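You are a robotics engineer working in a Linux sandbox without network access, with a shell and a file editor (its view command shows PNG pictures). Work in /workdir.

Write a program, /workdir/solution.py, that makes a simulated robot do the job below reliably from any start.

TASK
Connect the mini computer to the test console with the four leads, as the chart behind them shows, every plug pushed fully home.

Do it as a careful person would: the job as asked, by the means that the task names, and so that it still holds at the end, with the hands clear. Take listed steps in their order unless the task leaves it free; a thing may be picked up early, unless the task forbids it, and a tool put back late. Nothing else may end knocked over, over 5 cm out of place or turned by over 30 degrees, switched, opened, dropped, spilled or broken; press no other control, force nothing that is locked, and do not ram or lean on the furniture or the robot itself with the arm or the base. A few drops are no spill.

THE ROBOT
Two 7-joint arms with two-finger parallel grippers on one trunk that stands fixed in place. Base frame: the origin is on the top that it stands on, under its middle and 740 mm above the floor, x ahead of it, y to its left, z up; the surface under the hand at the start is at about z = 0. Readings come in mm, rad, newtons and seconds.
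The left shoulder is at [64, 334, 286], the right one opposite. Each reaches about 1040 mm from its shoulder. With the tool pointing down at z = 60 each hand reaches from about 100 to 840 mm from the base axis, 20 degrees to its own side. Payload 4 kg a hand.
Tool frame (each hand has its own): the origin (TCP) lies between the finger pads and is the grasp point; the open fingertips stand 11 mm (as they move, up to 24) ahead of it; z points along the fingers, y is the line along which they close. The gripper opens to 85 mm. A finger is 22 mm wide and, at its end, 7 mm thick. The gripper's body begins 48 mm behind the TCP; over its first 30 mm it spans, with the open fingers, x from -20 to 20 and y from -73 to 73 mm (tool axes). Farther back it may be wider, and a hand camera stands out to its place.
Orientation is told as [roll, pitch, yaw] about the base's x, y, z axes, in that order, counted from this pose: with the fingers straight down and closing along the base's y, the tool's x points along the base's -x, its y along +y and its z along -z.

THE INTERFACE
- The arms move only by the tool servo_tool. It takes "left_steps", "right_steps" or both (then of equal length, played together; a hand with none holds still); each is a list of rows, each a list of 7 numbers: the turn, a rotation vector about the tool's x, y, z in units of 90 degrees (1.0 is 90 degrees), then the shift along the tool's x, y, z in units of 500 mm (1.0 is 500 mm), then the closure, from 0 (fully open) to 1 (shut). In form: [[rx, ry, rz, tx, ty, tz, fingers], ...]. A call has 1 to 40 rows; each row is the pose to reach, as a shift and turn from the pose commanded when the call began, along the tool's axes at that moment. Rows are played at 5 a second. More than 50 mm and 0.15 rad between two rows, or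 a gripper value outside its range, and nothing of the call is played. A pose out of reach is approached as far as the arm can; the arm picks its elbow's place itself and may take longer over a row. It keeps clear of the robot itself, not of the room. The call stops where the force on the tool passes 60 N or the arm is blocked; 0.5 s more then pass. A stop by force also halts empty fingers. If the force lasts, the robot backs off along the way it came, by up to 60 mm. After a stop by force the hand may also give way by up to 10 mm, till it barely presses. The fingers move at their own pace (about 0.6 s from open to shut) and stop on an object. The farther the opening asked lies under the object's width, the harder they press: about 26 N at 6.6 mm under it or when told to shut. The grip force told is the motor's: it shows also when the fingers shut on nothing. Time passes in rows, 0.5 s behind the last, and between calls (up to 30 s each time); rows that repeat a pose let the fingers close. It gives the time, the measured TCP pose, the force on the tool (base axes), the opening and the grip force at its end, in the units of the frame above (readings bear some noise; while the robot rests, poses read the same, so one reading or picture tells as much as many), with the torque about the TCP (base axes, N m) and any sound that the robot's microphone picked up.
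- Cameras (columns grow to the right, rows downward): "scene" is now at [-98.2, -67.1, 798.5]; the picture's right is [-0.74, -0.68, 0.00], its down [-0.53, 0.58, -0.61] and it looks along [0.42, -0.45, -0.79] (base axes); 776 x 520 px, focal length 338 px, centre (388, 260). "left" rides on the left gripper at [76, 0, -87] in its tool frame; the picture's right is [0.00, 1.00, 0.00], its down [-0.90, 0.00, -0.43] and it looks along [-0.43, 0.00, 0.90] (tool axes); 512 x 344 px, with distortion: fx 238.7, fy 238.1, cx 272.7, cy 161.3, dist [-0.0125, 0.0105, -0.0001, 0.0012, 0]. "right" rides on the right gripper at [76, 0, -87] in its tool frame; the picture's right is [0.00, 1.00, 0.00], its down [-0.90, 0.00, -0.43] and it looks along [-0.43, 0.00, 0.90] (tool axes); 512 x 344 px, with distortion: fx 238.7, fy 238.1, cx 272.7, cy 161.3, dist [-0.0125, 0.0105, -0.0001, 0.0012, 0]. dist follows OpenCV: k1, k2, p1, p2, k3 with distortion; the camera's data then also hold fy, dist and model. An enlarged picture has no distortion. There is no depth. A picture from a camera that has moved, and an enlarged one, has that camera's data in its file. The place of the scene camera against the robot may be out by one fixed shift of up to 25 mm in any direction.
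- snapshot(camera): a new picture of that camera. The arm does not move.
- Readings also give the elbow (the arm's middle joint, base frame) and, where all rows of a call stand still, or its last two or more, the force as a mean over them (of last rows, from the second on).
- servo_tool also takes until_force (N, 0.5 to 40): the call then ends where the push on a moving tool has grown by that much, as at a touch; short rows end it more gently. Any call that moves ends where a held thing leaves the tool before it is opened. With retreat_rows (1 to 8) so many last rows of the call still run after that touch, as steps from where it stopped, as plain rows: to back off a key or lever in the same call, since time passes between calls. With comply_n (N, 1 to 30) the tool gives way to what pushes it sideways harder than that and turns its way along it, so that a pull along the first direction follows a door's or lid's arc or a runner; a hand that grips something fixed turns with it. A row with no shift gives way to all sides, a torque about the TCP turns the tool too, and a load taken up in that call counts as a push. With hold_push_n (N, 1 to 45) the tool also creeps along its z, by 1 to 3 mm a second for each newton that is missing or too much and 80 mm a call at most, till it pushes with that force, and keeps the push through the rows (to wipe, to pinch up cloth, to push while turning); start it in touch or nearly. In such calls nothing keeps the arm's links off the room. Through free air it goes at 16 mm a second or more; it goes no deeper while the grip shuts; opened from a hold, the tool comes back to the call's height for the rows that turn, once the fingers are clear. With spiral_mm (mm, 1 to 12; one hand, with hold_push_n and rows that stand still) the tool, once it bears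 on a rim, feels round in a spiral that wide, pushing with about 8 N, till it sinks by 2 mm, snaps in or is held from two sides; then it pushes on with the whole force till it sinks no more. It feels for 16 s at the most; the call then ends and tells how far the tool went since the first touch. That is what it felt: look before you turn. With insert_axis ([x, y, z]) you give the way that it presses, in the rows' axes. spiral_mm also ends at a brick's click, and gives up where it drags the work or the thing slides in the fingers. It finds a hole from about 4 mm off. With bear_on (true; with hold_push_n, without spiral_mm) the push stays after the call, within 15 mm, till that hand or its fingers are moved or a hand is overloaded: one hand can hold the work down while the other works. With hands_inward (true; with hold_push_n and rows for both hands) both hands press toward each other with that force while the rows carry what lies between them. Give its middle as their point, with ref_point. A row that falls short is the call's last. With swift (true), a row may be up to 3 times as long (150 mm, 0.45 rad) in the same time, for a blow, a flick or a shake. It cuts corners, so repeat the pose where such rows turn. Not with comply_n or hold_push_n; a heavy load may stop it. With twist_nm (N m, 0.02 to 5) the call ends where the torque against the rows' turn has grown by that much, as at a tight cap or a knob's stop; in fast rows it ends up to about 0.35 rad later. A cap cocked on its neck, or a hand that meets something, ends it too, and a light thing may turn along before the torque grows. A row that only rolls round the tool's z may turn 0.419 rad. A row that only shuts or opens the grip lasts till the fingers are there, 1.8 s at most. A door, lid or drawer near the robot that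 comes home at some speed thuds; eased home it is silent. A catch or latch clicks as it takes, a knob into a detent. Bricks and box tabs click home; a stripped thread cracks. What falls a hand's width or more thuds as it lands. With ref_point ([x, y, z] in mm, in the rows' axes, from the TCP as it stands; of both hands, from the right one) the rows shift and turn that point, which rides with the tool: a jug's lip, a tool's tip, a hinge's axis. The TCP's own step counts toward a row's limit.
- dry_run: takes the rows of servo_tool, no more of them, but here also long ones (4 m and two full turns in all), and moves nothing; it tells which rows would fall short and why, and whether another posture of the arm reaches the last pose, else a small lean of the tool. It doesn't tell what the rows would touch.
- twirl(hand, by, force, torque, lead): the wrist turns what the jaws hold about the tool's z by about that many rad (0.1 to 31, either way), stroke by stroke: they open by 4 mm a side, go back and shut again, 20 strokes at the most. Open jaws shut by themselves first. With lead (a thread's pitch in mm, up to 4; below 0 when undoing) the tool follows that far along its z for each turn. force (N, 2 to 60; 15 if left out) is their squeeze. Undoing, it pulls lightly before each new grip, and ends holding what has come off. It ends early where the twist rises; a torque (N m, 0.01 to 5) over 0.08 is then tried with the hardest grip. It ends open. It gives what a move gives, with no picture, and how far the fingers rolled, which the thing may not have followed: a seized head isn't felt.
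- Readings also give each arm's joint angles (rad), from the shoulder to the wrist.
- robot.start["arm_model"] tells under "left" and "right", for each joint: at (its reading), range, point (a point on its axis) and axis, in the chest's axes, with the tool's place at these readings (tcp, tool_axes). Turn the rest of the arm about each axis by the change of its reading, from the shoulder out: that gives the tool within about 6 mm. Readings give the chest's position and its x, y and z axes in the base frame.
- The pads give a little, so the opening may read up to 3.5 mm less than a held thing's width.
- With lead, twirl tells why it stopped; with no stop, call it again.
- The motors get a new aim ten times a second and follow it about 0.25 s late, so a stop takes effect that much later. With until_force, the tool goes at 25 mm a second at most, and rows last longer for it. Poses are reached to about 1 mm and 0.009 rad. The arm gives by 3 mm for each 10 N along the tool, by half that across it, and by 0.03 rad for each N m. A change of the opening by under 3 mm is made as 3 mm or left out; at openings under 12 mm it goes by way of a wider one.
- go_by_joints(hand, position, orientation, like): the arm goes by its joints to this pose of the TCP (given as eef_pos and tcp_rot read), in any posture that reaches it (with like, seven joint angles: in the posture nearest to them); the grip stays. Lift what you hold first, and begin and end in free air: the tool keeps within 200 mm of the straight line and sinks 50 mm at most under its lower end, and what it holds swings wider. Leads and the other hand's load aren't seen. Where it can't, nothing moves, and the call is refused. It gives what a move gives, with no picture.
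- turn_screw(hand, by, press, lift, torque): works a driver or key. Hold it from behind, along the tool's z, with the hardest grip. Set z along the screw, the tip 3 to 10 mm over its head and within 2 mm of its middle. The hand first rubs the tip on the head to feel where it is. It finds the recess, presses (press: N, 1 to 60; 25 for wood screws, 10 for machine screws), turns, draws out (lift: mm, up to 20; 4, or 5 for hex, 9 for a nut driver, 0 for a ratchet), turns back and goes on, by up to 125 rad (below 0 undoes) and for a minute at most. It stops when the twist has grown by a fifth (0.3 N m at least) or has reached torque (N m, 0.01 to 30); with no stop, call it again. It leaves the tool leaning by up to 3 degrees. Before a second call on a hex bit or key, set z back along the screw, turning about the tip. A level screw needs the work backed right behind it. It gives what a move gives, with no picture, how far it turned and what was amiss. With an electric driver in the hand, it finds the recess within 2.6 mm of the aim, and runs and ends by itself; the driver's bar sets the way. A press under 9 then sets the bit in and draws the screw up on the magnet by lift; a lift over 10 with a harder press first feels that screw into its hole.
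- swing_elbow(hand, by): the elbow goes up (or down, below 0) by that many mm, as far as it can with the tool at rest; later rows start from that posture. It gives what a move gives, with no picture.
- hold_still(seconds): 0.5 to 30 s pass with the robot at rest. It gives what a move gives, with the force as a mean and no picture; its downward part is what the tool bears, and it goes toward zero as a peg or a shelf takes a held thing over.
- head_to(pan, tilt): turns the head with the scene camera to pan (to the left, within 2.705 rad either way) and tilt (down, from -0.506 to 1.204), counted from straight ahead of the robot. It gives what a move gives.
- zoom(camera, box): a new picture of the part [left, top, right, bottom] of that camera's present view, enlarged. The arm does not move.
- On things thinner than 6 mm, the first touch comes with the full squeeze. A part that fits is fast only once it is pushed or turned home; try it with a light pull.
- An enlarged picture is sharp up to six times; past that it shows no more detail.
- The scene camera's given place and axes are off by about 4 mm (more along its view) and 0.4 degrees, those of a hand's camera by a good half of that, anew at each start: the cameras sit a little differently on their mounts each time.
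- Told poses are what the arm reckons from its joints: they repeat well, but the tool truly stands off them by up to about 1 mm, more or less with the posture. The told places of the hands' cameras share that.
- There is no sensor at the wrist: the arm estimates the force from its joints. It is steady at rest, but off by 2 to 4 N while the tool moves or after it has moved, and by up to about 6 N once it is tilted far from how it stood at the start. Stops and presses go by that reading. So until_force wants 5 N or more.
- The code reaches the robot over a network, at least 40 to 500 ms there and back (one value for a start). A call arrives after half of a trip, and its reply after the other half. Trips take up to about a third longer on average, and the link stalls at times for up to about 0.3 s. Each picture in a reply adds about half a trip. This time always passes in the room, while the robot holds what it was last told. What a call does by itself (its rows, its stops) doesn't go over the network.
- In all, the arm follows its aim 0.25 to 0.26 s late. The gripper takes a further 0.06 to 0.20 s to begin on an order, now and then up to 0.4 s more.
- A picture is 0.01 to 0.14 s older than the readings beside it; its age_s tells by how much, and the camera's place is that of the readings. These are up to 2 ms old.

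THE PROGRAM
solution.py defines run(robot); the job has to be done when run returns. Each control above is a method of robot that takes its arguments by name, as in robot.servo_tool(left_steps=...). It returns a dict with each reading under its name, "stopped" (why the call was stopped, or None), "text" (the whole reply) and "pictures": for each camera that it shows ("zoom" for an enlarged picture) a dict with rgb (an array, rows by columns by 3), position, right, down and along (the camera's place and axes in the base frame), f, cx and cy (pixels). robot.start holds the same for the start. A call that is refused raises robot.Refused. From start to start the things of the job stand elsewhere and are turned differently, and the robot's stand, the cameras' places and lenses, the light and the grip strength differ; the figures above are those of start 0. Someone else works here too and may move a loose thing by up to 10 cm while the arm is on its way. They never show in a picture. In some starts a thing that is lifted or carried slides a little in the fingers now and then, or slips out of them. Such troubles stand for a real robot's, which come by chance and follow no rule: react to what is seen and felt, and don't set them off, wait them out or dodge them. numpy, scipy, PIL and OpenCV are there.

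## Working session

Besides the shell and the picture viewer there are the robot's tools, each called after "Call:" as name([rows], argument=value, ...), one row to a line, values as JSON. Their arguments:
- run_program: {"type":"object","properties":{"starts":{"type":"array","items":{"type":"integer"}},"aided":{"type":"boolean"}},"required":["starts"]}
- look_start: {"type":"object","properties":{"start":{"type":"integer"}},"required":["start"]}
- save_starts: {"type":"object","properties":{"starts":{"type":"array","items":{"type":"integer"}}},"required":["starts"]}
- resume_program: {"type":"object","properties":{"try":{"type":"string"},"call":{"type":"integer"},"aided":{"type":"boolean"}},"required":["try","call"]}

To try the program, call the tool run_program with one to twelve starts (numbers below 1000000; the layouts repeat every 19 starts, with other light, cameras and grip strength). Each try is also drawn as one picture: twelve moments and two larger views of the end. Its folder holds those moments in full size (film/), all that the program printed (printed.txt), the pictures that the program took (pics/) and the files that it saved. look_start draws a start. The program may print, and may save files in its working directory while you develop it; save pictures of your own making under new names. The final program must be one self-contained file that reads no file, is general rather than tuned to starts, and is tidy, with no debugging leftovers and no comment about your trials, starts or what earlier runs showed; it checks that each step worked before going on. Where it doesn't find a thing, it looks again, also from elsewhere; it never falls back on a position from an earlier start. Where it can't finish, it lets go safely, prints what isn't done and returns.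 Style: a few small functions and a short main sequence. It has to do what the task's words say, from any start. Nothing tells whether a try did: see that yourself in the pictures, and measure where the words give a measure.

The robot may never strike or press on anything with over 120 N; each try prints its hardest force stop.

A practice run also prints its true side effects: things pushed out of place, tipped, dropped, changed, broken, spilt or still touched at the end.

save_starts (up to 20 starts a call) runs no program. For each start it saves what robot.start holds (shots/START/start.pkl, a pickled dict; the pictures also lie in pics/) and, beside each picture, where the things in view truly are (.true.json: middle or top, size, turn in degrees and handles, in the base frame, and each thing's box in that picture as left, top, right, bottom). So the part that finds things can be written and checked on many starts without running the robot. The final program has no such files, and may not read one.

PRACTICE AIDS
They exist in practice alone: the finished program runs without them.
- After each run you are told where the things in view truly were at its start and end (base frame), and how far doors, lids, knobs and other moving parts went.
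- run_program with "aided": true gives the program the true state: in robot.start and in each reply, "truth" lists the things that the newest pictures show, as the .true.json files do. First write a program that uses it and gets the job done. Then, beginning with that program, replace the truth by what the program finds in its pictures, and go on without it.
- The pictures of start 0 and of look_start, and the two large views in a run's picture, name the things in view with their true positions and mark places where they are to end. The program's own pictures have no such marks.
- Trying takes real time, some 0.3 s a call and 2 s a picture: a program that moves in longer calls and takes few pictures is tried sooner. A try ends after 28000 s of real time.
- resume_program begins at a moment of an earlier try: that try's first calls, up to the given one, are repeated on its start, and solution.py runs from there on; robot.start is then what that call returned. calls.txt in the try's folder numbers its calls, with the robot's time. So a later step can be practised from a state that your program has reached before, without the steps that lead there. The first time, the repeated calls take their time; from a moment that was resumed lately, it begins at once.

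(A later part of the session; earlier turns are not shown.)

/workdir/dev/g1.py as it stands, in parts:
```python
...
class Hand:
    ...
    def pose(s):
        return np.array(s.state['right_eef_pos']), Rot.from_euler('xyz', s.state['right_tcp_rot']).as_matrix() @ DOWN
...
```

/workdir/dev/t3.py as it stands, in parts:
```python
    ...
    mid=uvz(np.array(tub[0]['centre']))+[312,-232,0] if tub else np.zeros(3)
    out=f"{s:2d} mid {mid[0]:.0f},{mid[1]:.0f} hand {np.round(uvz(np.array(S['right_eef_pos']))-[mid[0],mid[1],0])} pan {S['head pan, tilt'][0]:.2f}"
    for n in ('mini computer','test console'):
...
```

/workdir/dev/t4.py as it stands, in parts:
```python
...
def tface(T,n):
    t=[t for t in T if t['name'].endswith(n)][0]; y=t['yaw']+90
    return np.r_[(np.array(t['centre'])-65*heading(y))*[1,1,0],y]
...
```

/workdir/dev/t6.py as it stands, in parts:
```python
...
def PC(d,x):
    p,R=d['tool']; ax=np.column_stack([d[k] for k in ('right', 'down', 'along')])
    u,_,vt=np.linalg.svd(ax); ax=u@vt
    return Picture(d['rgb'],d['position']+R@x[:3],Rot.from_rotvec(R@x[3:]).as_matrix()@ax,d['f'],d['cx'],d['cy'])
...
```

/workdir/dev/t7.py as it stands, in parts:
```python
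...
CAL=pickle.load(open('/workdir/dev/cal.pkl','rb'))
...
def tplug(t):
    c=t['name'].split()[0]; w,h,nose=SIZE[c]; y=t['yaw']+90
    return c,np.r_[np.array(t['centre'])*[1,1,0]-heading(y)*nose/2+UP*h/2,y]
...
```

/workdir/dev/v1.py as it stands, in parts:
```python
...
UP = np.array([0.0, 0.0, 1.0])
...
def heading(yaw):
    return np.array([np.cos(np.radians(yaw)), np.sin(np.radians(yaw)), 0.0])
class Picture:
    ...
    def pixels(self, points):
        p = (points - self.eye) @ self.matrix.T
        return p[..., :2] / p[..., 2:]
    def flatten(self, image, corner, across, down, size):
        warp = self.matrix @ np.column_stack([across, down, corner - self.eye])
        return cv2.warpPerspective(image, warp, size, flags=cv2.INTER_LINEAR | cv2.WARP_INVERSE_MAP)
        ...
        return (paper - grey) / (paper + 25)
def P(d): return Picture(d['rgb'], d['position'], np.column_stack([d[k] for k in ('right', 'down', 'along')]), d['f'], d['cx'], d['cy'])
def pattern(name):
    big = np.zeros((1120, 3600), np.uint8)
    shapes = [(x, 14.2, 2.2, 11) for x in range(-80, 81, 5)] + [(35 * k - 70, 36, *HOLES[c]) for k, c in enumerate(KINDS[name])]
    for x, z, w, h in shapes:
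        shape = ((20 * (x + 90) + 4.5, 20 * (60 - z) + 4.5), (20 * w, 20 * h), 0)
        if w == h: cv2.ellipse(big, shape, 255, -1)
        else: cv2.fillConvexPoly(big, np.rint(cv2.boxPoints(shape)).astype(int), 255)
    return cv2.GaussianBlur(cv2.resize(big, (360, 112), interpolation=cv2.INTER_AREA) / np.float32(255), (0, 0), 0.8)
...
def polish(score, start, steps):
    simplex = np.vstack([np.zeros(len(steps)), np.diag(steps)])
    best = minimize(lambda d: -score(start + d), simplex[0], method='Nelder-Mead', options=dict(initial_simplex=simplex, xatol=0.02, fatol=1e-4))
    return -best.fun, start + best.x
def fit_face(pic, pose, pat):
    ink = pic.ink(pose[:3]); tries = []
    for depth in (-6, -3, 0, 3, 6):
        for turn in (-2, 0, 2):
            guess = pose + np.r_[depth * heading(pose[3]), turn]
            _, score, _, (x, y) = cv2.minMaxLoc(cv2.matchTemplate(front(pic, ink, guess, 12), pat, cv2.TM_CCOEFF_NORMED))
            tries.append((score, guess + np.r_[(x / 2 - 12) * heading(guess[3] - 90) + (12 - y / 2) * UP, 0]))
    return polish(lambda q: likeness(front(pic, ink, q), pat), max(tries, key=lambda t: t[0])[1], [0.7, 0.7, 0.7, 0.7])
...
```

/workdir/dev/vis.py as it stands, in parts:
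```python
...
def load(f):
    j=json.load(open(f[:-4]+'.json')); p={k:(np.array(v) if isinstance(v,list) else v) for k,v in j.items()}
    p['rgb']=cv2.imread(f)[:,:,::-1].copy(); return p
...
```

```bash
cd /workdir; cat >> dev/v1.py <<'EOF'
PLUGS = {'white': (16, 9, 9), 'black': (11, 11, 10), 'red': (20, 11, 9), 'blue': (14, 12, 13)}
def colour_maps(rgb, scale):
    """How much each pixel looks like each lead (0 to 1); scale is in pixels per mm."""
    rgb = cv2.GaussianBlur(rgb, (0, 0), 0.7) + 3
    warmth = np.log(rgb[..., 0] / rgb[..., 2])
    tint = np.log(rgb[..., 0] / rgb[..., 1])
    wood = (warmth > 0.25) & (warmth < 0.8) & (tint < 0.4) & (rgb[..., 1] > 70)
    top = np.median(rgb[wood], 0) if wood.sum() > 500 else np.array([220, 190, 145])
    r, g, b = np.log(rgb / top * (1.14, 1, 0.765)).astype(np.float32).transpose(2, 0, 1)
    least, most = np.minimum(np.minimum(r, g), b), np.maximum(np.maximum(r, g), b)
    bright = cv2.morphologyEx(least, cv2.MORPH_TOPHAT, np.ones((int(30 * scale) | 1,) * 2, np.uint8))
    ramp = lambda x, low, high: np.clip((x - low) / (high - low), 0, 1)
    plain = ramp(most - least, 0.36, 0.2)
    return {'red': ramp(r - g, 0.3, 0.55), 'blue': ramp(b - r, 0.35, 0.8),
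            'black': ramp(most, -0.35, -0.65) * ramp(r - b, 0.4, 0.22),
            'white': ramp(bright, 0.08, 0.25) * plain * ramp(least, -0.45, -0.25)}
def stamp(colour, yaw):
    w = PLUGS[colour][0] / 2 + 1
    y, x = np.mgrid[-36:37, -36:37].astype(np.float32)
    a, s = x * np.cos(np.radians(yaw)) + y * np.sin(np.radians(yaw)), abs(y * np.cos(np.radians(yaw)) - x * np.sin(np.radians(yaw)))
    parts = ((0.8, (abs(a) < 14) & (s < w)), (0.2, (a < -16) & (a > -32) & (s < 3)),
             (-0.6, (abs(a + 6) < 22) & (s > w + 1) & (s < w + 6)), (-0.4, (a > 17) & (a < 34) & (s < w + 3)))
    return sum(k * part / part.sum() for k, part in parts).astype(np.float32)
def find_plugs(seen, allowed, colour):
    scores = np.stack([cv2.filter2D(seen, -1, stamp(colour, yaw)) for yaw in range(0, 360, 8)])
    best, found = scores.max(0) * allowed, []
    for _ in range(3):
        _, score, _, (x, y) = cv2.minMaxLoc(best)
        found.append((score, x, y, 8 * scores[:, y, x].argmax()))
        cv2.circle(best, (x, y), 25, 0, -1)
    return found
def outline(pic, colour, centre, axes, grow=0.0):
    w, h, _ = PLUGS[colour]
    ring = np.exp(1j * np.arange(0.5, 16) * np.pi / 8)
    shape = ring if colour == 'black' else np.sign(ring.real) * abs(ring.real) ** 0.25 + 1j * np.sign(ring.imag) * abs(ring.imag) ** 0.25
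    body = [(x, (w / 2 + grow) * z.real, (h / 2 + grow) * z.imag) for x in (-14 - grow, 14 + grow) for z in shape]
    neck = [(x, (r + grow) * z.real, (r + grow) * z.imag) for x, r in ((-14, 4), (-24, 3)) for z in ring]
    mask = np.zeros(pic.rgb.shape[:2], np.uint8)
    for part in (body, neck):
        hull = cv2.convexHull(np.rint(16 * pic.pixels(centre + np.array(part) @ axes.T)).astype(np.int32))
        cv2.fillConvexPoly(mask, hull, 255, cv2.LINE_AA, 4)
    return mask / np.float32(255)
def level(yaw, pitch=0): return Rot.from_euler('yz', [-pitch, yaw], degrees=True).as_matrix()
def fit_plug(pic, colour, pose):
    seen = colour_maps(pic.rgb, pic.f / np.linalg.norm(pose[:3] - pic.eye))[colour]
    def score(q):
        mask = outline(pic, colour, np.r_[q[:2], pose[2]], level(q[2]))
        return float((mask * (2 * seen - 1)).sum() / size)
    size = outline(pic, colour, pose[:3], level(pose[3])).sum() + 1
    s, q = polish(score, pose[[0, 1, 3]], [3, 3, 8])
    return s, np.r_[q[:2], pose[2], q[2]]
EOF
cat > dev/t8.py <<'EOF'
import sys; sys.path.insert(0,'/workdir/dev')
from t7 import *
wrap=lambda a:(a+180)%360-180
ims=[];res={}
for s,D in Ds.items():
    T=D['wide']['truth']; mid=(tface(T,'console')+tface(T,'computer'))[:3]/2
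    corner=mid-320*U-340*V+6*UP
    pics=[PC(d,CAL[s]) for d in D['table']]
    M=[colour_maps(p.flatten(p.rgb,corner,U,V,(640,340)),1) for p in pics]
    seen={c:np.hstack([M[0][c][:,:320],M[1][c][:,320:]]) for c in PLUGS}
    ims.append(np.dstack([seen['blue']+seen['white'],seen['black']*.7+seen['white'],seen['red']+seen['white']])[::-1])
    allowed=np.ones((340,640),np.float32); allowed[320:]=0
    for c in PLUGS:
        t0=time.time(); f=find_plugs(seen[c],allowed,c); tq=[tplug(t)[1] for t in T if t['name']==c+' plug']
        for i,(sc,x,y,a) in enumerate(f):
            q=np.r_[corner+x*U+y*V,a-45]; q[2]=PLUGS[c][1]/2; t=min(tq,key=lambda t:np.linalg.norm(t[:3]-q[:3]))
            s2,q2=fit_plug(pics[int(x>320)],c,q)
            res.setdefault((c,i==2),[]).append(np.r_[sc,uvz(q[:3]-t[:3])[:2],wrap(q[3]-t[3]),s2,uvz(q2[:3]-t[:3])[:2],wrap(q2[3]-t[3])])
    for t,d in D['close']:
        c,t=tplug(t); s2,q2=fit_plug(PC(d,CAL[s]),c,t+[3,-3,0,8]); e=level(t[3]).T@(q2[:3]-t[:3])
        res.setdefault((c,'close'),[]).append(np.r_[s2,e[:2],wrap(q2[3]-t[3])])
for k,v in res.items(): print(k,np.min(v,0),np.max(v,0))
cv2.imwrite('/workdir/pics/a.png',cv2.resize(np.clip(np.vstack([np.hstack(ims[i:i+3]) for i in (0,3,6)])*255,0,255).astype(np.uint8),None,fx=.7,fy=.7,interpolation=cv2.INTER_AREA))
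EOF
time python3 dev/t8.py
```

```text
('white', False) [ 0.81 -2.9  -0.58 -6.    0.54 -3.55  0.85 -4.35] [1.   3.09 5.56 4.   0.8  1.34 8.3  3.  ]
('white', True) [   0.47  -60.9  -219.44 -179.     -0.17  -55.55 -236.58 -174.77] [  0.58 -10.38  -0.73 178.     0.62  -1.44   1.77 177.56]
('black', False) [ 0.69 -3.67 -0.64 -4.    0.24 -2.22 -0.36 -2.97] [0.88 2.94 5.34 5.   0.71 0.23 5.65 7.02]
('black', True) [   0.62 -152.86 -162.04  -74.      0.   -156.4  -159.92  -74.  ] [  0.72 165.06 -93.19  69.     0.   167.18 -91.07  69.  ]
('red', False) [ 0.93 -3.16 -0.64 -5.    0.75 -1.66 -0.59 -1.43] [0.99 3.29 3.97 3.   0.84 1.3  4.09 1.49]
('red', True) [   0.46  -23.36   -5.45 -180.      0.67   -1.84   -0.82 -179.05] [  0.48  23.7    2.97 175.     0.72   1.2    3.9  179.95]
('blue', False) [ 0.83 -3.87 -0.33 -5.    0.41 -2.5  -0.27 -5.29] [0.93 2.82 4.56 5.   0.56 0.94 5.08 6.72]
('blue', True) [   0.44  -24.1    -0.56 -180.      0.37   -4.81   -0.73 -171.99] [  0.47  23.33   2.33 179.     0.44   4.72   0.94 172.42]
('black', 'close') [ 0.67 -1.73 -1.18 -0.84] [0.86 0.67 1.41 1.29]
('red', 'close') [ 0.88 -2.34 -0.53 -0.56] [0.92 0.44 0.87 0.53]
('white', 'close') [ 0.8  -0.94 -1.19 -0.57] [0.99 3.38 1.36 0.71]
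('blue', 'close') [ 0.78 -1.97 -1.08 -0.59] [ 0.89 -0.29  1.43  0.62]
real	0m26.612s
user	0m25.334s
sys	0m1.036s
```

View /workdir/pics/a.png

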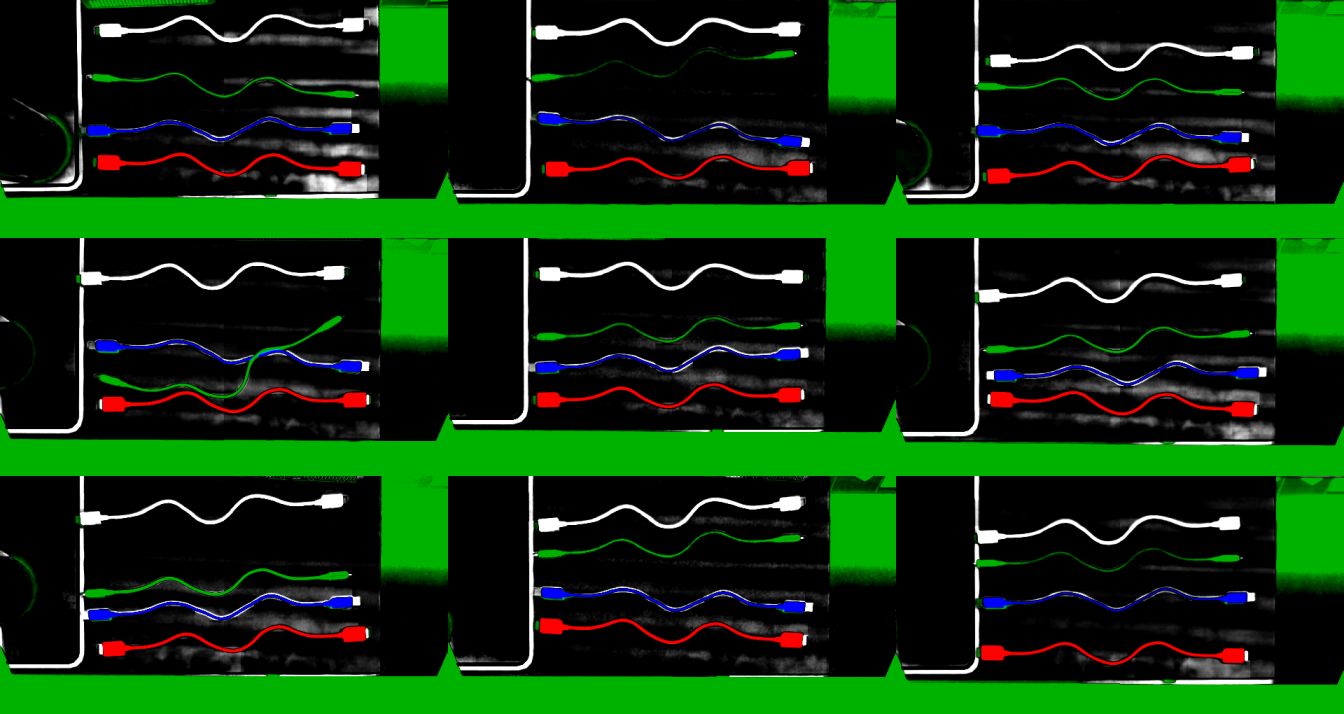

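```bash
cd /workdir; cat > dev/t9.py <<'EOF'
import sys; sys.path.insert(0,'/workdir/dev')
from t7 import *
ims=[]
for s in ('23','27'):
    D=Ds[s]; T=D['wide']['truth']; tr=tface(T,'console'); mid=(tr+tface(T,'computer'))[:3]/2
    row=[]
    for k in (1,2,3,5):
        pic=PC(D['calib'][k],CAL[s]); q=fit_face(pic,tr,pattern('console'))[1]; r=heading(q[3]-90)
        im=pic.flatten(pic.rgb,q[:3]+30*r+100*UP,r/4,-UP/4,(260,200)); row.append(im)
        m=(im[...,0]>1.8*im[...,1]); ys,xs=np.nonzero(m); e=pic.eye-(q[:3]+75*r+78*UP); d=-(e@heading(q[3]))
        print(s,k,'x',30+xs.min()/4,30+xs.max()/4,'z',100-ys.max()/4,100-ys.min()/4,'slopes',round(e@r/d,2),round(e[2]/d,2))
    pic=PC(D['chart'],CAL[s]); row.append(cv2.resize(pic.flatten(pic.rgb,mid+240*V-300*U+450*UP,U,-UP,(600,400)),(300,200)))
    ims.append(np.hstack(row))
cv2.imwrite('/workdir/pics/a.png',np.vstack(ims)[...,::-1])
EOF
python3 dev/t9.py; python3 -c "
import pickle,numpy as np
S=pickle.load(open('/workdir/shots/0/start.pkl','rb')); m=S['arm_model']['right']
for k in m: print(k,m[k])
print(S['pictures']['right']['right'].tolist(), S['right_tcp_rot'])"
```

```text
23 1 x 66.5 81.5 z 70.25 89.0 slopes -0.63 1.59
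23 2 x 64.0 84.25 z 50.25 88.75 slopes -1.34 0.87
23 3 x 66.0 79.75 z 72.5 99.25 slopes 0.16 0.86
23 5 x 66.5 81.5 z 74.0 88.25 slopes -0.58 0.21
27 1 x 66.5 81.5 z 69.5 99.5 slopes -0.57 1.67
27 2 x 66.5 84.0 z 72.5 88.75 slopes -1.27 0.88
27 3 x 65.5 79.75 z 72.0 88.5 slopes 0.26 0.94
27 5 x 66.5 81.25 z 74.25 87.75 slopes -0.48 0.22
at [-0.15149, 0.08412, 0.44733, 1.5228, -0.03683, 1.54165, -2.54399]
range [[-3.05433, 3.05433], [-2.19911, 2.19911], [-3.05433, 3.05433], [0.03491, 2.53073], [-3.05433, 3.05433], [-2.04204, 2.04204], [-3.05433, 3.05433]]
point [[60.0, -330.0, -128.3], [59.2, -335.3, 0.0], [75.7, -344.3, 209.7], [96.7, -341.7, 419.1], [272.4, -453.8, 413.1], [360.0, -513.3, 410.1], [360.3, -513.3, 242.7]]
axis [[0.0, 0.0, 1.0], [0.151, 0.9885, 0.0], [-0.083, 0.0127, -0.9965], [0.5623, 0.8261, -0.0363], [-0.8258, 0.5633, 0.0278], [0.5635, 0.8261, 0.0005], [-0.0013, 0.0003, 1.0]]
slides [False, False, False, False, False, False, False]
tcp [360.5, -513.3, 100.6]
tool_axes [[-1.0, 0.0011, -0.0013], [0.0011, 1.0, -0.0003], [0.0013, -0.0003, -1.0]]
[0.0006, 1.0, 0.0006] [0.0, -0.002, -0.002][ WARN:0@1.671] global loadsave.cpp:1063 imwrite_ Unsupported depth image for selected encoder is fallbacked to CV_8U.
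```

View /workdir/pics/a.png

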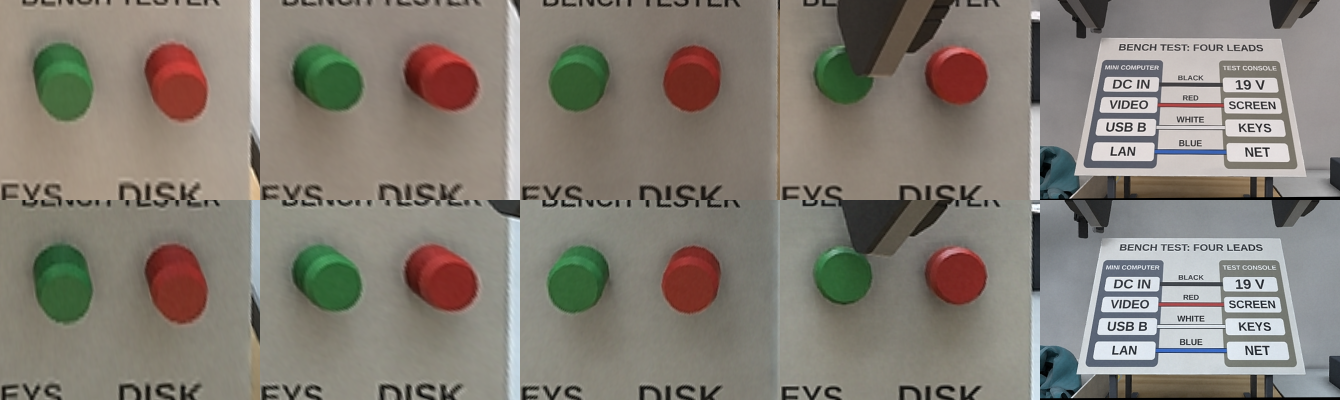

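```bash
cd /workdir; cat >> dev/v1.py <<'EOF'
def word(grey):
    """The dark lettering in a crop, stretched to one size."""
    ink = np.clip(np.percentile(grey, 85) - grey, 0, None)
    rows, columns = np.nonzero(ink > 0.45 * ink.max())
    crop = ink[rows.min():rows.max() + 1, columns.min():columns.max() + 1]
    return cv2.GaussianBlur(cv2.resize(crop, (80, 20), interpolation=cv2.INTER_AREA), (0, 0), 1)
def chart_rows(pic):
    grey = cv2.GaussianBlur(pic.rgb.mean(2), (0, 0), 0.7)
    blank = cv2.morphologyEx(grey, cv2.MORPH_CLOSE, np.ones((5, 5), np.uint8))
    for share in (0.7, 0.78, 0.62, 0.85):
        bright = cv2.morphologyEx(np.uint8(blank > share * np.percentile(blank, 95)), cv2.MORPH_OPEN, np.ones((9, 9), np.uint8))
        _, _, stats, centres = cv2.connectedComponentsWithStats(bright)
        w, h, area = stats[:, 2:].T
        centres = centres[(w > 55) & (w < 150) & (w > 2.3 * h) & (w < 5 * h) & (area > 0.75 * w * h)]
        if len(centres) == 8: break
    else: return None
    left, right = (side[side[:, 1].argsort()] for side in np.split(centres[centres[:, 0].argsort()[::-1]], 2))
    warp = cv2.getPerspectiveTransform(np.float32([left[3], right[3], left[0], right[0]]), np.float32([(100, 50), (500, 50), (100, 290), (500, 290)]))
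    flat = cv2.warpPerspective(pic.rgb, warp, (600, 340))
    return flat, share
EOF
cat > dev/t10.py <<'EOF'
import sys; sys.path.insert(0,'/workdir/dev')
from t7 import *
ims=[]
for s,D in Ds.items():
    r=chart_rows(PC(D['chart'],CAL[s])); print(s, r and r[1])
    if r: ims.append(r[0])
while len(ims)%4: ims.append(ims[0]*0)
cv2.imwrite('/workdir/pics/a.png',cv2.resize(np.vstack([np.hstack(ims[i:i+4]) for i in range(0,len(ims),4)])[...,::-1].astype(np.uint8),None,fx=.5,fy=.5,interpolation=cv2.INTER_AREA))
EOF
python3 dev/t10.py
```

```text
19 None
21 0.85
22 0.62
23 None
24 0.7
25 0.7
27 0.62
28 0.7
29 0.85
30 None
```

View /workdir/pics/a.png

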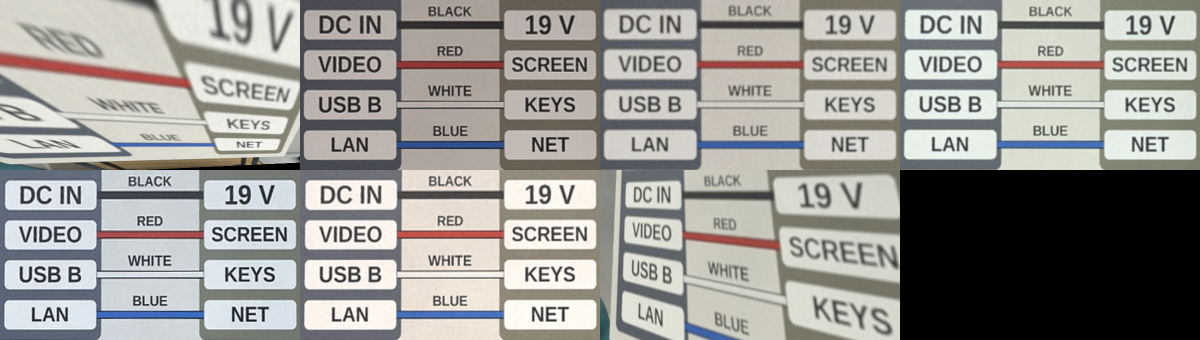

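```bash
cd /workdir; cat >> dev/v1.py <<'EOF'
def chart_views(pic):
    """Square-on views of the chart's two dark panels and the lines between them."""
    grey = cv2.GaussianBlur(pic.rgb.mean(2), (0, 0), 0.7)
    for share in (0.68, 0.6, 0.76):
        dark = np.uint8(grey < share * np.percentile(grey, 95))
        for contour in cv2.findContours(dark, cv2.RETR_LIST, cv2.CHAIN_APPROX_SIMPLE)[0]:
            if cv2.contourArea(contour, True) < -15000:
                points = contour[:, 0].astype(np.float32)
                corners = points[(points @ np.array([[1, -1, 1, -1], [1, 1, -1, -1]])).argmax(0)]
                warp = cv2.getPerspectiveTransform(corners, np.float32([(0, 0), (600, 0), (0, 400), (600, 400)]))
                if points.min() > 0: yield cv2.warpPerspective(pic.rgb, warp, (600, 400))
EOF
cat > dev/t10.py <<'EOF'
import sys; sys.path.insert(0,'/workdir/dev')
from t7 import *
ims=[]
for s,D in Ds.items():
    r=list(chart_views(PC(D['chart'],CAL[s]))); print(s, len(r))
    ims+=r[:1]
ims.append(np.mean(ims,0))
while len(ims)%4: ims.append(ims[0]*0)
cv2.imwrite('/workdir/pics/a.png',cv2.resize(np.vstack([np.hstack(ims[i:i+4]) for i in range(0,len(ims),4)])[...,::-1].astype(np.uint8),None,fx=.5,fy=.5,interpolation=cv2.INTER_AREA))
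m=ims[10].mean(2); print(np.nonzero(np.diff((m[:,30]>160).astype(int)))[0], np.nonzero(np.diff((m[:,570]>160).astype(int)))[0]); print(np.nonzero(np.diff((m[320]>150).astype(int)))[0]); print(np.nonzero(np.diff((m[:,220]>150).astype(int)))[0])
EOF
python3 dev/t10.py
```

```text
19 3
21 3
22 3
23 4
24 3
25 4
27 4
28 3
29 3
30 3
[ 24  33  70 132 154 216 237 299 321 383] [ 29  33  65 127 149 211 232 295 317 380]
[204 267 281 285 289 301 305 312 317 319 332 397 411 585]
[ 91 108 174 192 258 260 272 275 342 360]
```

View /workdir/pics/a.png

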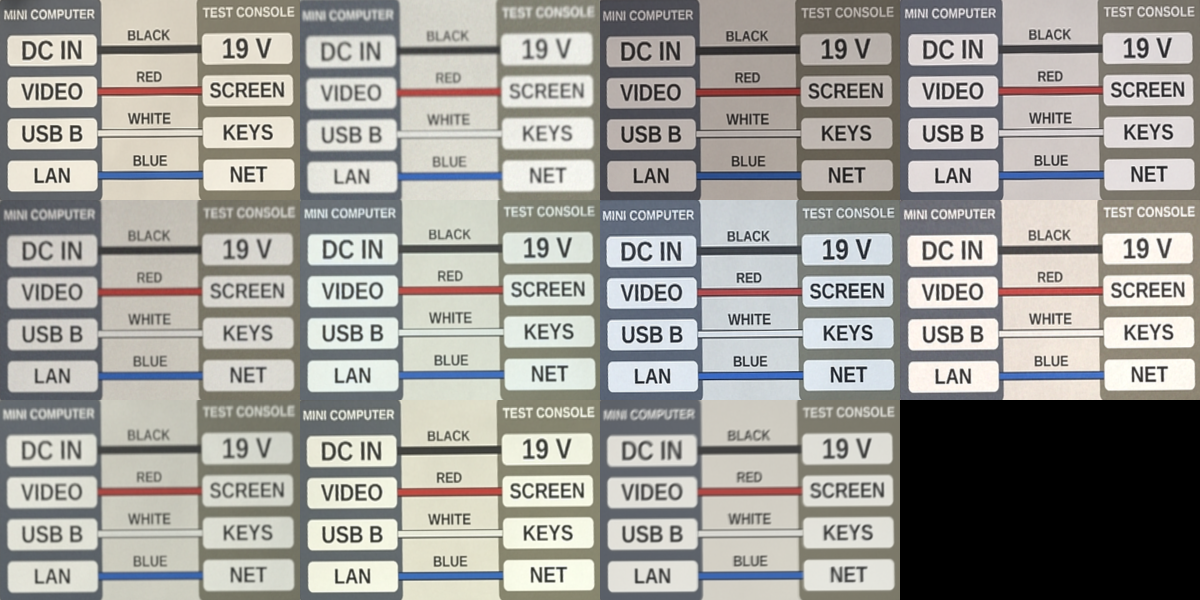

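```bash
cd /workdir; cat > dev/src.py <<'EOF'
"""Connects the mini computer to the test console with four leads, as the chart behind them shows.

The right arm does the work, guided by its hand camera. Lengths are in mm, angles in degrees and
forces in newtons, in the base frame. The pose of a box or a plug is [x, y, z, yaw], where yaw is
the way in which a plug goes in.
"""
from collections import Counter
from itertools import product

import cv2
import numpy as np
from scipy.optimize import minimize
from scipy.spatial.transform import Rotation

UP = np.array([0.0, 0.0, 1.0])
DOWN = np.diag([-1.0, 1.0, -1.0])

# Each plug's body is 28 long: its width and height, the length of its nose, and its socket's size.
PLUGS = {'white': (16, 9, 9), 'black': (11, 11, 10), 'blue': (14, 12, 13), 'red': (20, 11, 9)}
HOLES = {'white': (13.3, 5.7), 'black': (6.7, 6.7), 'blue': (13.0, 9.2), 'red': (15.3, 5.7)}
# Each box has five sockets over a row of vents: the plugs that fit them, from left to right.
SOCKETS = {'computer': ('black', 'red', 'white', 'white', 'blue'),
           'console': ('black', 'red', 'blue', 'white', 'white')}
SOCKET_PITCH, SOCKET_HEIGHT = 35, 36
# The housings and the console's buttons, as two corners (out of the face, to its right, up).
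SOLIDS = {'computer': [((-130, -94, 0), (0, 94, 60))],
          'console': [((-130, -94, 0), (0, 94, 112)), ((0, 37, 73), (4, 82, 90))]}

# The wrist lies behind the tool and has to stay within a shell round the shoulder.
SHOULDER, WRIST, NEAREST, FARTHEST = np.array([60.0, -330.0, 286.0]), 309.5, 248, 730
FINGER = 24
OPEN = 85
LEANS = sorted(range(-16, 39, 2), key=lambda lean: abs(lean - 11.5))
TRIES = 8


class Trouble(Exception):
    """A step did not work."""


# ---------------------------------------------------------------- geometry

def level(yaw):
    """Level axes: ahead, left, up."""
    return Rotation.from_euler('z', yaw, degrees=True).as_matrix()


def tool(yaw, lean=0.0, roll=0.0):
    """Tool axes with the fingers down and the camera behind them, leaning back and to the right."""
    return Rotation.from_euler('yxz', [-lean, roll, yaw], degrees=True).as_matrix() @ DOWN


def at(pose, out=0.0, right=0.0, up=0.0):
    """The point so far back from a pose, to its right and above it."""
    return pose[:3] + level(pose[3]) @ (-out, -right, up)


def local(pose, points):
    """The inverse of at()."""
    return (points - pose[:3]) @ level(pose[3]) * (-1, -1, 1)


def shifted(pose, out=0.0, right=0.0, up=0.0, turn=0.0):
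    return np.r_[at(pose, out, right, up), pose[3] + turn]


def between(start, end, step):
    """Tool poses after start up to end, close enough together to be rows."""
    turn = Rotation.from_matrix(start[1].T @ end[1]).as_rotvec()
    count = int(max(np.linalg.norm(end[0] - start[0]) / step, np.linalg.norm(turn) / 0.13)) + 1
    return [(start[0] + t * (end[0] - start[0]), start[1] @ Rotation.from_rotvec(t * turn).as_matrix())
            for t in np.arange(1, count + 1) / count]


def gripper_points(opening):
    """Points on the outside of the fingers, their links, the housing and the camera (tool axes)."""
    z, half = np.arange(FINGER, -80, -4), opening / 2
    x = np.interp(-z, (10, 15), (11, 20))
    y = np.interp(-z, (-24, -12, 0, 15, 34, 62), (half + 7, half + 9, half + 19, half + 29, half + 34, 66))
    fingers = [np.c_[i * x, j * np.minimum(y, 75), z] for i in (-1, 1) for j in (-1, -0.5, 0, 0.5, 1)]
    ring = np.c_[np.cos(np.arange(16) * np.pi / 8), np.sin(np.arange(16) * np.pi / 8), np.zeros(16)]
    housing = [43 * ring - depth * UP for depth in range(66, 170, 12)]
    camera = [32 * ring[:, order] + (76, 0, -87) for order in ((0, 1, 2), (0, 2, 1), (2, 0, 1))]
    return np.vstack(fingers + housing + camera)


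def polish(score, start, steps):
    """The best score near start, and where it is."""
    simplex = np.vstack([np.zeros(len(steps)), np.diag(steps)])
    best = minimize(lambda change: -score(start + change), simplex[0], method='Nelder-Mead',
                    options={'initial_simplex': simplex, 'xatol': 0.02, 'fatol': 1e-4})
    return -best.fun, start + best.x


# ---------------------------------------------------------------- pictures

class Picture:
    def __init__(self, rgb, eye, axes, f, cx, cy):
        self.rgb, self.eye, self.f = rgb.astype(np.float32), eye, f
        self.grey = cv2.GaussianBlur(self.rgb.mean(2), (0, 0), 0.6)
        self.matrix = np.array([[f, 0, cx - 0.5], [0, f, cy - 0.5], [0, 0, 1]]) @ axes.T

    def pixels(self, points):
        rays = (points - self.eye) @ self.matrix.T
        return rays[..., :2] / rays[..., 2:]

    def span(self, length, near):
        """So many mm near a point, as an odd number of pixels."""
        return int(length * self.f / np.linalg.norm(near - self.eye)) | 1

    def flatten(self, image, corner, across, down, size):
        """An image of this picture, redrawn on a plane."""
        warp = self.matrix @ np.column_stack([across, down, corner - self.eye])
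        return cv2.warpPerspective(image, warp, size, flags=cv2.INTER_LINEAR | cv2.WARP_INVERSE_MAP)

    def plan(self, image, pose, size, scale=1):
        """An image from above: columns run to the right of the pose and rows out of it."""
        ahead, left, _ = level(pose[3]).T
        return self.flatten(image, pose[:3], -left / scale, -ahead / scale, size)

    def front(self, image, pose, margin=0):
        """The lowest 60 mm of a box's face, square on, at two pixels a mm."""
        corner, size = at(pose, 0, -90 - margin, 60 + margin), (360 + 4 * margin, 112 + 4 * margin)
        return self.flatten(image, corner, -level(pose[3])[:, 1] / 2, -UP / 2, size)

    def ink(self, near):
        """Small dark marks: lettering, vents and holes."""
        paper = cv2.morphologyEx(self.grey, cv2.MORPH_CLOSE, np.ones((self.span(13, near),) * 2, np.uint8))
        return (paper - self.grey) / (paper + 25)

    def colours(self, near):
        """How much each pixel looks like each lead, judged against the wood of the table."""
        rgb = cv2.GaussianBlur(self.rgb, (0, 0), 0.7) + 3
        r, g, b = rgb.transpose(2, 0, 1)
        wood = rgb[(r > 1.28 * b) & (r < 2.2 * b) & (r < 1.5 * g) & (g > 70)]
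        balance = np.median(wood, 0) / (1.14, 1, 0.765) if len(wood) > 2000 else np.full(3, 190)
        r, g, b = channels = np.log(rgb / balance).astype(np.float32).transpose(2, 0, 1)
        least, most, window = channels.min(0), channels.max(0), min(self.span(60, near), 201)
        contrast = least - (cv2.medianBlur(np.uint8(np.clip(least * 80 + 190, 0, 255)), window) - 190.0) / 80
        return {'red': ramp(r - g, 0.3, 0.55), 'blue': ramp(b - r, 0.35, 0.8),
                'black': ramp(most, -0.25, -0.55) * ramp(r - b, 0.42, 0.27) * ramp(b - r, 0.5, 0.3)
                * ramp(r - g, 0.4, 0.25) * ramp(contrast, -0.1, -0.3),
                'white': ramp(contrast, 0.12, 0.27) * ramp(most - least, 0.26, 0.14) * ramp(least, -0.25, 0)}


def ramp(values, zero, one):
    return np.clip((values - zero) / (one - zero), 0, 1).astype(np.float32)


def likeness(a, b):
    a, b = a - a.mean(), b - b.mean()
    return float((a * b).sum() / np.sqrt((a * a).sum() * (b * b).sum() + 1e-9))


def word(grey):
    """The dark lettering in a crop, stretched to one size."""
    ink = np.clip(np.percentile(grey, 85) - grey, 0, None)
    rows, columns = np.nonzero(ink >= 0.45 * ink.max())
    crop = ink[rows.min():rows.max() + 1, columns.min():columns.max() + 1]
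    return cv2.GaussianBlur(cv2.resize(crop, (80, 20), interpolation=cv2.INTER_AREA), (0, 0), 1)


# ---------------------------------------------------------------- the boxes

def drawn_face(name):
    """The vents and socket holes of a box, as Picture.front would show them."""
    large = np.zeros((1120, 3600), np.uint8)
    holes = [(SOCKET_PITCH * (k - 2), SOCKET_HEIGHT, *HOLES[kind]) for k, kind in enumerate(SOCKETS[name])]
    for x, z, width, height in holes + [(x, 14.2, 2.2, 11) for x in range(-80, 81, 5)]:
        shape = ((20 * (x + 90) + 4.5, 20 * (60 - z) + 4.5), (20 * width, 20 * height), 0)
        if width == height:
            cv2.ellipse(large, shape, 255, -1)
        else:
            cv2.fillConvexPoly(large, np.rint(cv2.boxPoints(shape)).astype(np.int32), 255)
    small = cv2.resize(large, (360, 112), interpolation=cv2.INTER_AREA)
    return cv2.GaussianBlur(small / np.float32(255), (0, 0), 0.8)


def fit_face(picture, pose, pattern):
    """How well, and at which pose within about a centimetre, a face shows in a picture."""
    ink, guesses = picture.ink(pose[:3]), []
    for out, turn in product((-6, -3, 0, 3, 6), (-2, 0, 2)):
        guess = shifted(pose, out, turn=turn)
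        _, score, _, (x, y) = cv2.minMaxLoc(
            cv2.matchTemplate(picture.front(ink, guess, 12), pattern, cv2.TM_CCOEFF_NORMED))
        guesses.append((score, shifted(guess, 0, x / 2 - 12, 12 - y / 2)))
    start = max(guesses, key=lambda guess: guess[0])[1]
    return polish(lambda guess: likeness(picture.front(ink, guess), pattern), start, [0.7] * 4)


def vent_rows(picture, around):
    """The poses of the two likeliest rows of vents within about 12 cm of a pose."""
    ink, rows = picture.ink(around[:3]), []
    comb = np.tile(np.cos(np.arange(-165, 166) * np.pi / 5), (5, 1)).astype(np.float32)
    for turn in np.arange(-30, 31, 1.5):
        corner = shifted(shifted(around, turn=turn), -130, -220, 14 - around[2])
        scores = cv2.matchTemplate(picture.plan(ink, corner, (880, 520), 2), comb, cv2.TM_CCORR)
        for first, half in ((0, scores[:, :275]), (275, scores[:, 275:])):
            _, score, _, (x, y) = cv2.minMaxLoc(half)
            rows.append((score, shifted(corner, (y + 2) / 2, (first + x + 165) / 2, -14)))
    rows = [pose for _, pose in sorted(rows, key=lambda row: -row[0])]
    return rows[:1] + [pose for pose in rows if np.linalg.norm(pose[:2] - rows[0][:2]) > 100][:1]


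class Box:
    """One of the two boxes; its pose is that of the middle of its face, down on the table."""

    def __init__(self, name):
        self.name, self.pose, self.pattern = name, None, drawn_face(name)
        self.labels, self.wanted, self.home = [], {}, set()

    def seat(self, colour):
        """The pose of a lead's plug when it is home."""
        return shifted(self.pose, 14, SOCKET_PITCH * (self.wanted[colour] - 2), SOCKET_HEIGHT)

    def distance(self, points):
        """How near these points come to the box, its buttons or the plugs in it."""
        plugs = [(SOCKET_PITCH * (self.wanted[c] - 2), PLUGS[c][0] / 2) for c in self.home]
        solids = SOLIDS[self.name] + [((0, x - half, 0), (40, x + half, 42)) for x, half in plugs]
        low, high = np.array(solids).transpose(1, 0, 2)[:, :, None]
        inside = local(self.pose, points)
        return np.linalg.norm(inside - np.clip(inside, low, high), axis=2).min()

    def follow(self, picture):
        """Measures the box anew near its last pose; False if it isn't there."""
        score, pose = fit_face(picture, self.pose, self.pattern)
        if score > 0.3:
            self.pose = pose
        return score > 0.3

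    def learn(self, picture):
        """Keeps the look of the bare face, and the lettering over each socket."""
        self.pattern = picture.front(picture.ink(self.pose[:3]), self.pose)
        face = picture.front(picture.grey, self.pose)
        self.labels = [word(face[8:30, 6 + 70 * k:75 + 70 * k]) for k in range(5)]


def middle(boxes):
    """The pose midway between the two faces."""
    return np.mean([box.pose for box in boxes], 0) * (1, 1, 0, 1)


# ---------------------------------------------------------------- the chart

def chart_views(picture):
    """Square-on views of what may be the chart's two dark panels and the lines that join them."""
    for share in (0.68, 0.6, 0.76):
        dark = np.uint8(picture.grey < share * np.percentile(picture.grey, 95))
        for contour in cv2.findContours(dark, cv2.RETR_LIST, cv2.CHAIN_APPROX_SIMPLE)[0]:
            if cv2.contourArea(contour, True) < -12000 and contour.min() > 0:
                points = contour[:, 0].astype(np.float32)
                corners = points[(points @ np.array([[1, -1, 1, -1], [1, 1, -1, -1]])).argmax(0)]
                square = np.float32([(0, 0), (600, 0), (0, 400), (600, 400)])
                yield cv2.warpPerspective(picture.rgb, cv2.getPerspectiveTransform(corners, square), (600, 400))


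def read_view(view, boxes):
    """For each box the socket of each lead, and how well the least certain name matched."""
    lines = {y: np.log(view[y - 3:y + 4, 215:385].mean((0, 1)) + 1) for y in (100, 183, 267, 351)}
    wanted, scores = [{} for _ in boxes], []
    for colour, look in (('red', (1, -1, 0)), ('blue', (-1, 0, 1)), ('black', (-1, -1, -1)), ('white', (1, 1, 1))):
        y = max(lines, key=lambda row: lines[row] @ look)
        del lines[y]
        for box, sockets, x in zip(boxes, wanted, (22, 412)):
            name = word(view[y - 23:y + 23, x:x + 166].mean(2))
            score, sockets[colour] = max((likeness(name, box.labels[k]), k)
                                         for k, kind in enumerate(SOCKETS[box.name]) if kind == colour)
            scores.append(score)
    return min(scores), wanted


# ---------------------------------------------------------------- the plugs

def plug_stamp(colour, turn):
    """A filter for a plug from above: a body with a cable behind it and bare table elsewhere."""
    half = PLUGS[colour][0] / 2 + 1
    out, right = np.mgrid[-36:37, -36:37]
    back, side, _ = local(np.array([0, 0, 0, turn]), np.dstack([-out, -right, 0 * out])).transpose(2, 0, 1)
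    side = abs(side)
    parts = ((0.8, (abs(back) < 14) & (side < half)), (0.2, (abs(back - 24) < 8) & (side < 3)),
             (-0.6, (abs(back - 6) < 22) & (abs(side - half - 3.5) < 2.5)),
             (-0.4, (abs(back + 26) < 8) & (side < half + 3)))
    return sum(weight * part / part.sum() for weight, part in parts).astype(np.float32)


def plug_outline(picture, colour, pose):
    """Where a plug's body with its neck, and where its nose would show in a picture."""
    width, height, nose = PLUGS[colour]
    circle = np.c_[np.cos(np.arange(0.5, 16) * np.pi / 8), np.sin(np.arange(0.5, 16) * np.pi / 8)]
    section = circle if colour == 'black' else np.sign(circle) * abs(circle) ** 0.25

    def solid(*ends):
        points = np.vstack([np.c_[np.full(16, x), rim] for x, rim in ends]) @ level(pose[3]).T + pose[:3]
        hull = cv2.convexHull(np.rint(16 * picture.pixels(points)).astype(np.int32))
        return cv2.fillConvexPoly(np.zeros(picture.grey.shape, np.uint8), hull, 255, cv2.LINE_AA, 4)

    body, tip = section * (width, height) / 2, section * HOLES[colour] / 2
    plug = np.maximum(solid((-14, body), (14, body)), solid((-14, 4 * circle), (-24, 3 * circle)))
    return plug / np.float32(255), cv2.subtract(solid((14, tip), (14 + nose, tip)), plug) / np.float32(255)


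def fit_plug(picture, colour, pose):
    """How well, and at which pose near the given one, a plug's outline shows in a picture."""
    seen = 2 * picture.colours(pose[:3])[colour] - 1
    size = plug_outline(picture, colour, pose)[0].sum() + 1

    def score(change):
        plug, nose = plug_outline(picture, colour, shifted(pose, change[0], change[1], 0, change[2]))
        return float((plug * seen).sum() + (colour == 'white') * (nose * seen.clip(0)).sum()) / size

    best, (out, right, turn) = polish(score, np.zeros(3), [3, 3, 8])
    return best, shifted(pose, out, right, 0, turn)


class Table:
    """The leads on the table in front of the boxes, seen from above at one pixel a mm."""

    def __init__(self, pictures, boxes):
        self.boxes, self.pictures, self.middle = boxes, pictures, middle(boxes)
        self.corner = shifted(self.middle, -20, -320, 6)
        halves = [(picture, picture.colours(self.middle[:3]), shifted(self.corner, 0, 320 * k))
                  for k, picture in enumerate(pictures)]
        self.seen = {colour: np.hstack([picture.plan(maps[colour], corner, (320, 360))
                                        for picture, maps, corner in halves]) for colour in PLUGS}
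        self.plugs = {colour: self.find(colour) for colour in PLUGS}

    def find(self, colour):
        """The poses of a lead's loose plugs, from left to right."""
        turns = range(0, 360, 8)
        scores = np.stack([cv2.filter2D(self.seen[colour], -1, plug_stamp(colour, turn)) for turn in turns])
        best, poses = scores.max(0), []
        for _ in range(8):
            _, score, _, (x, y) = cv2.minMaxLoc(best)
            if score < 0.45 or len(poses) == sum(colour not in box.home for box in self.boxes):
                break
            pose = shifted(self.corner, y, x, PLUGS[colour][1] / 2 - 6, turns[scores[:, y, x].argmax()])
            cv2.circle(best, (x, y), 30, 0, -1)
            if min(box.distance(pose[None, :3]) for box in self.boxes) > 6:
                poses.append(fit_plug(self.pictures[x >= 320], colour, pose)[1])
        return sorted(poses, key=lambda pose: local(self.middle, pose[:3])[1])

    def plug_for(self, colour, box):
        """The pose of the loose plug that is to go into this box, or None."""
        poses = sorted(self.plugs[colour], key=lambda pose: abs(local(box.pose, pose[:3])[1]))
        if len(poses) == 2:
            return self.plugs[colour][int(local(self.middle, box.pose[:3])[1] > 0)]
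        return poses[0] if poses else None

    def covered(self, colour, pose, outs, rights):
        """How many square mm of other leads lie in a patch beside a pose."""
        points = np.array([(-out, -right, 0) for out in outs for right in rights]) @ level(pose[3]).T
        y, x, _ = np.rint(local(self.corner, pose[:3] + points)).astype(int).T
        return sum((seen[y.clip(0, 359), x.clip(0, 639)] > 0.6).mean() for other, seen in self.seen.items()
                   if other != colour) * np.ptp(outs) * np.ptp(rights)


class Grip:
    """A way to hold a plug: the pads so far behind its middle, the tool leaning back over the cable."""

    def __init__(self, colour, lean, by_cable=False, side=0):
        width, height, _ = PLUGS[colour]
        self.colour, self.lean, self.side, self.by_cable = colour, lean, side, by_cable
        self.width = 5 if by_cable else width
        self.back = 37 if by_cable else 4 + max(0, -0.35 * lean)
        pad = np.array([-self.back, -side, 1 + 11 * abs(np.sin(np.radians(lean))) - height / 2])
        self.offset = pad - FINGER * tool(0, lean)[:, 2]

    def at(self, pose, out=0.0, up=0.0):
        """The tool's pose for a plug at this pose, drawn back and raised by so much."""
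        return at(pose, out, 0, up) + level(pose[3]) @ self.offset, tool(pose[3], self.lean)

    def has_room(self, table, pose):
        """Whether the open fingers come down on bare table."""
        outs, across = self.back + np.linspace(-11, 11, 12), self.width / 2 + np.linspace(1, 13, 7)
        return all(table.covered(self.colour, pose, outs, self.side + sign * across[across > 0]) < 12
                   for sign in (-1, 1))


# ---------------------------------------------------------------- the hand

class Hand:
    """The right arm with its gripper and its camera."""

    def __init__(self, robot):
        self.robot, self.state, self.lens = robot, robot.start, robot.start['pictures']['right']
        self.opening, self.holding, self.boxes, self.mount = OPEN, None, [], np.zeros(6)
        place, axes = self.pose()
        self.eye = axes.T @ (self.lens['position'] - place)
        self.sight = axes.T @ np.column_stack([self.lens[key] for key in ('right', 'down', 'along')])

    def pose(self):
        turn = Rotation.from_euler('xyz', self.state['right_tcp_rot'])
        return np.array(self.state['right_eef_pos']), turn.as_matrix() @ DOWN

    def fits(self, pose, opening, gap, slack=0):
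        """Whether the arm reaches a pose with slack to spare, and the gripper stays clear by gap."""
        place, axes = pose
        if not NEAREST + slack < np.linalg.norm(place - WRIST * axes[:, 2] - SHOULDER) < FARTHEST - slack:
            return False
        outside = gripper_points(opening)
        points = place + outside @ axes.T
        return points[outside[:, 2] < -10, 2].min() > 12 and all(box.distance(points) > gap for box in self.boxes)

    def play(self, poses, step=40, **stops):
        """Goes through the poses in straight lines; False if a stop cut that short."""
        path = [pose for start, end in zip([self.pose()] + poses, poses) for pose in between(start, end, step)]
        for first in range(0, len(path), 38):
            place, axes = self.pose()
            rows = [[*Rotation.from_matrix(axes.T @ turned).as_rotvec() / (np.pi / 2),
                     *axes.T @ (point - place) / 500, 1 - self.opening / OPEN]
                    for point, turned in path[first:first + 38]]
            self.state = self.robot.servo_tool(right_steps=rows + rows[-1:], **stops)
            if self.state['stopped']:
                return False
        return True

    def move(self, pose, step=40, within=3.0, **stops):
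        """Goes straight to a pose, and corrects until it is there."""
        for _ in range(4):
            if not self.play([pose], step, **stops):
                raise Trouble('the hand was stopped on its way')
            if np.linalg.norm(self.pose()[0] - pose[0]) < within:
                return
        if np.linalg.norm(self.pose()[0] - pose[0]) > within + 1:
            raise Trouble('the hand did not reach its place')

    def shift(self, by, step=40, **stops):
        """Moves the hand's aim on; in a touch, the arm gives instead and so presses."""
        place, axes = self.pose()
        return self.play([(place + by, axes)], step, **stops)

    def travel(self, pose, step=40):
        """Goes to a pose through the air, higher up wherever the boxes or the arm's reach ask for it."""
        path = [self.pose()] + between(self.pose(), pose, 15)
        opening = self.state['right_opening']
        lifts = [next((z for z in range(0, 260, 5) if self.fits((place + z * UP, axes), opening, 3, 2)), 0)
                 for place, axes in path]
        lifts[1:-1] = np.max([lifts[:-2], lifts[1:-1], lifts[2:]], 0)
        path = [(place + z * UP, axes) for (place, axes), z in zip(path, lifts)]
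        if not self.play(path if any(lifts) else path[-1:], step):
            raise Trouble('the hand was stopped on its way')
        self.move(path[-1], step) if np.linalg.norm(self.pose()[0] - path[-1][0]) > 3 else None

    def jaws(self, opening):
        """Opens or shuts the fingers and tells the gap between them."""
        self.opening = opening
        self.state = self.robot.servo_tool(right_steps=[[0] * 6 + [1 - opening / OPEN]] * 4)
        return self.state['right_opening']

    def view(self, target, axes, distance):
        """Brings the camera to so far from a target, which then shows below the fingers."""
        self.travel((target - axes @ (self.eye + distance * np.array([-0.276, 0, 0.961])), axes))

    def look(self, target, width):
        """An enlarged picture, so many mm wide, round a point."""
        place, axes = self.pose()
        ray, f = self.sight.T @ (axes.T @ (target - place) - self.eye), self.lens['f']
        size = np.array(self.lens['rgb'].shape[1::-1])
        half = size / 2 * np.clip(f * width / ray[2] / size[0], 1 / 6, 1)
        centre = np.clip(f * ray[:2] / ray[2] + (self.lens['cx'], self.lens['cy']), half, size - half)
        shot = self.robot.zoom(camera='right', box=np.r_[centre - half, centre + half].tolist())['pictures']['zoom']
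        sight = np.column_stack([shot[key] for key in ('right', 'down', 'along')])
        return Picture(shot['rgb'], shot['position'] + axes @ self.mount[:3],
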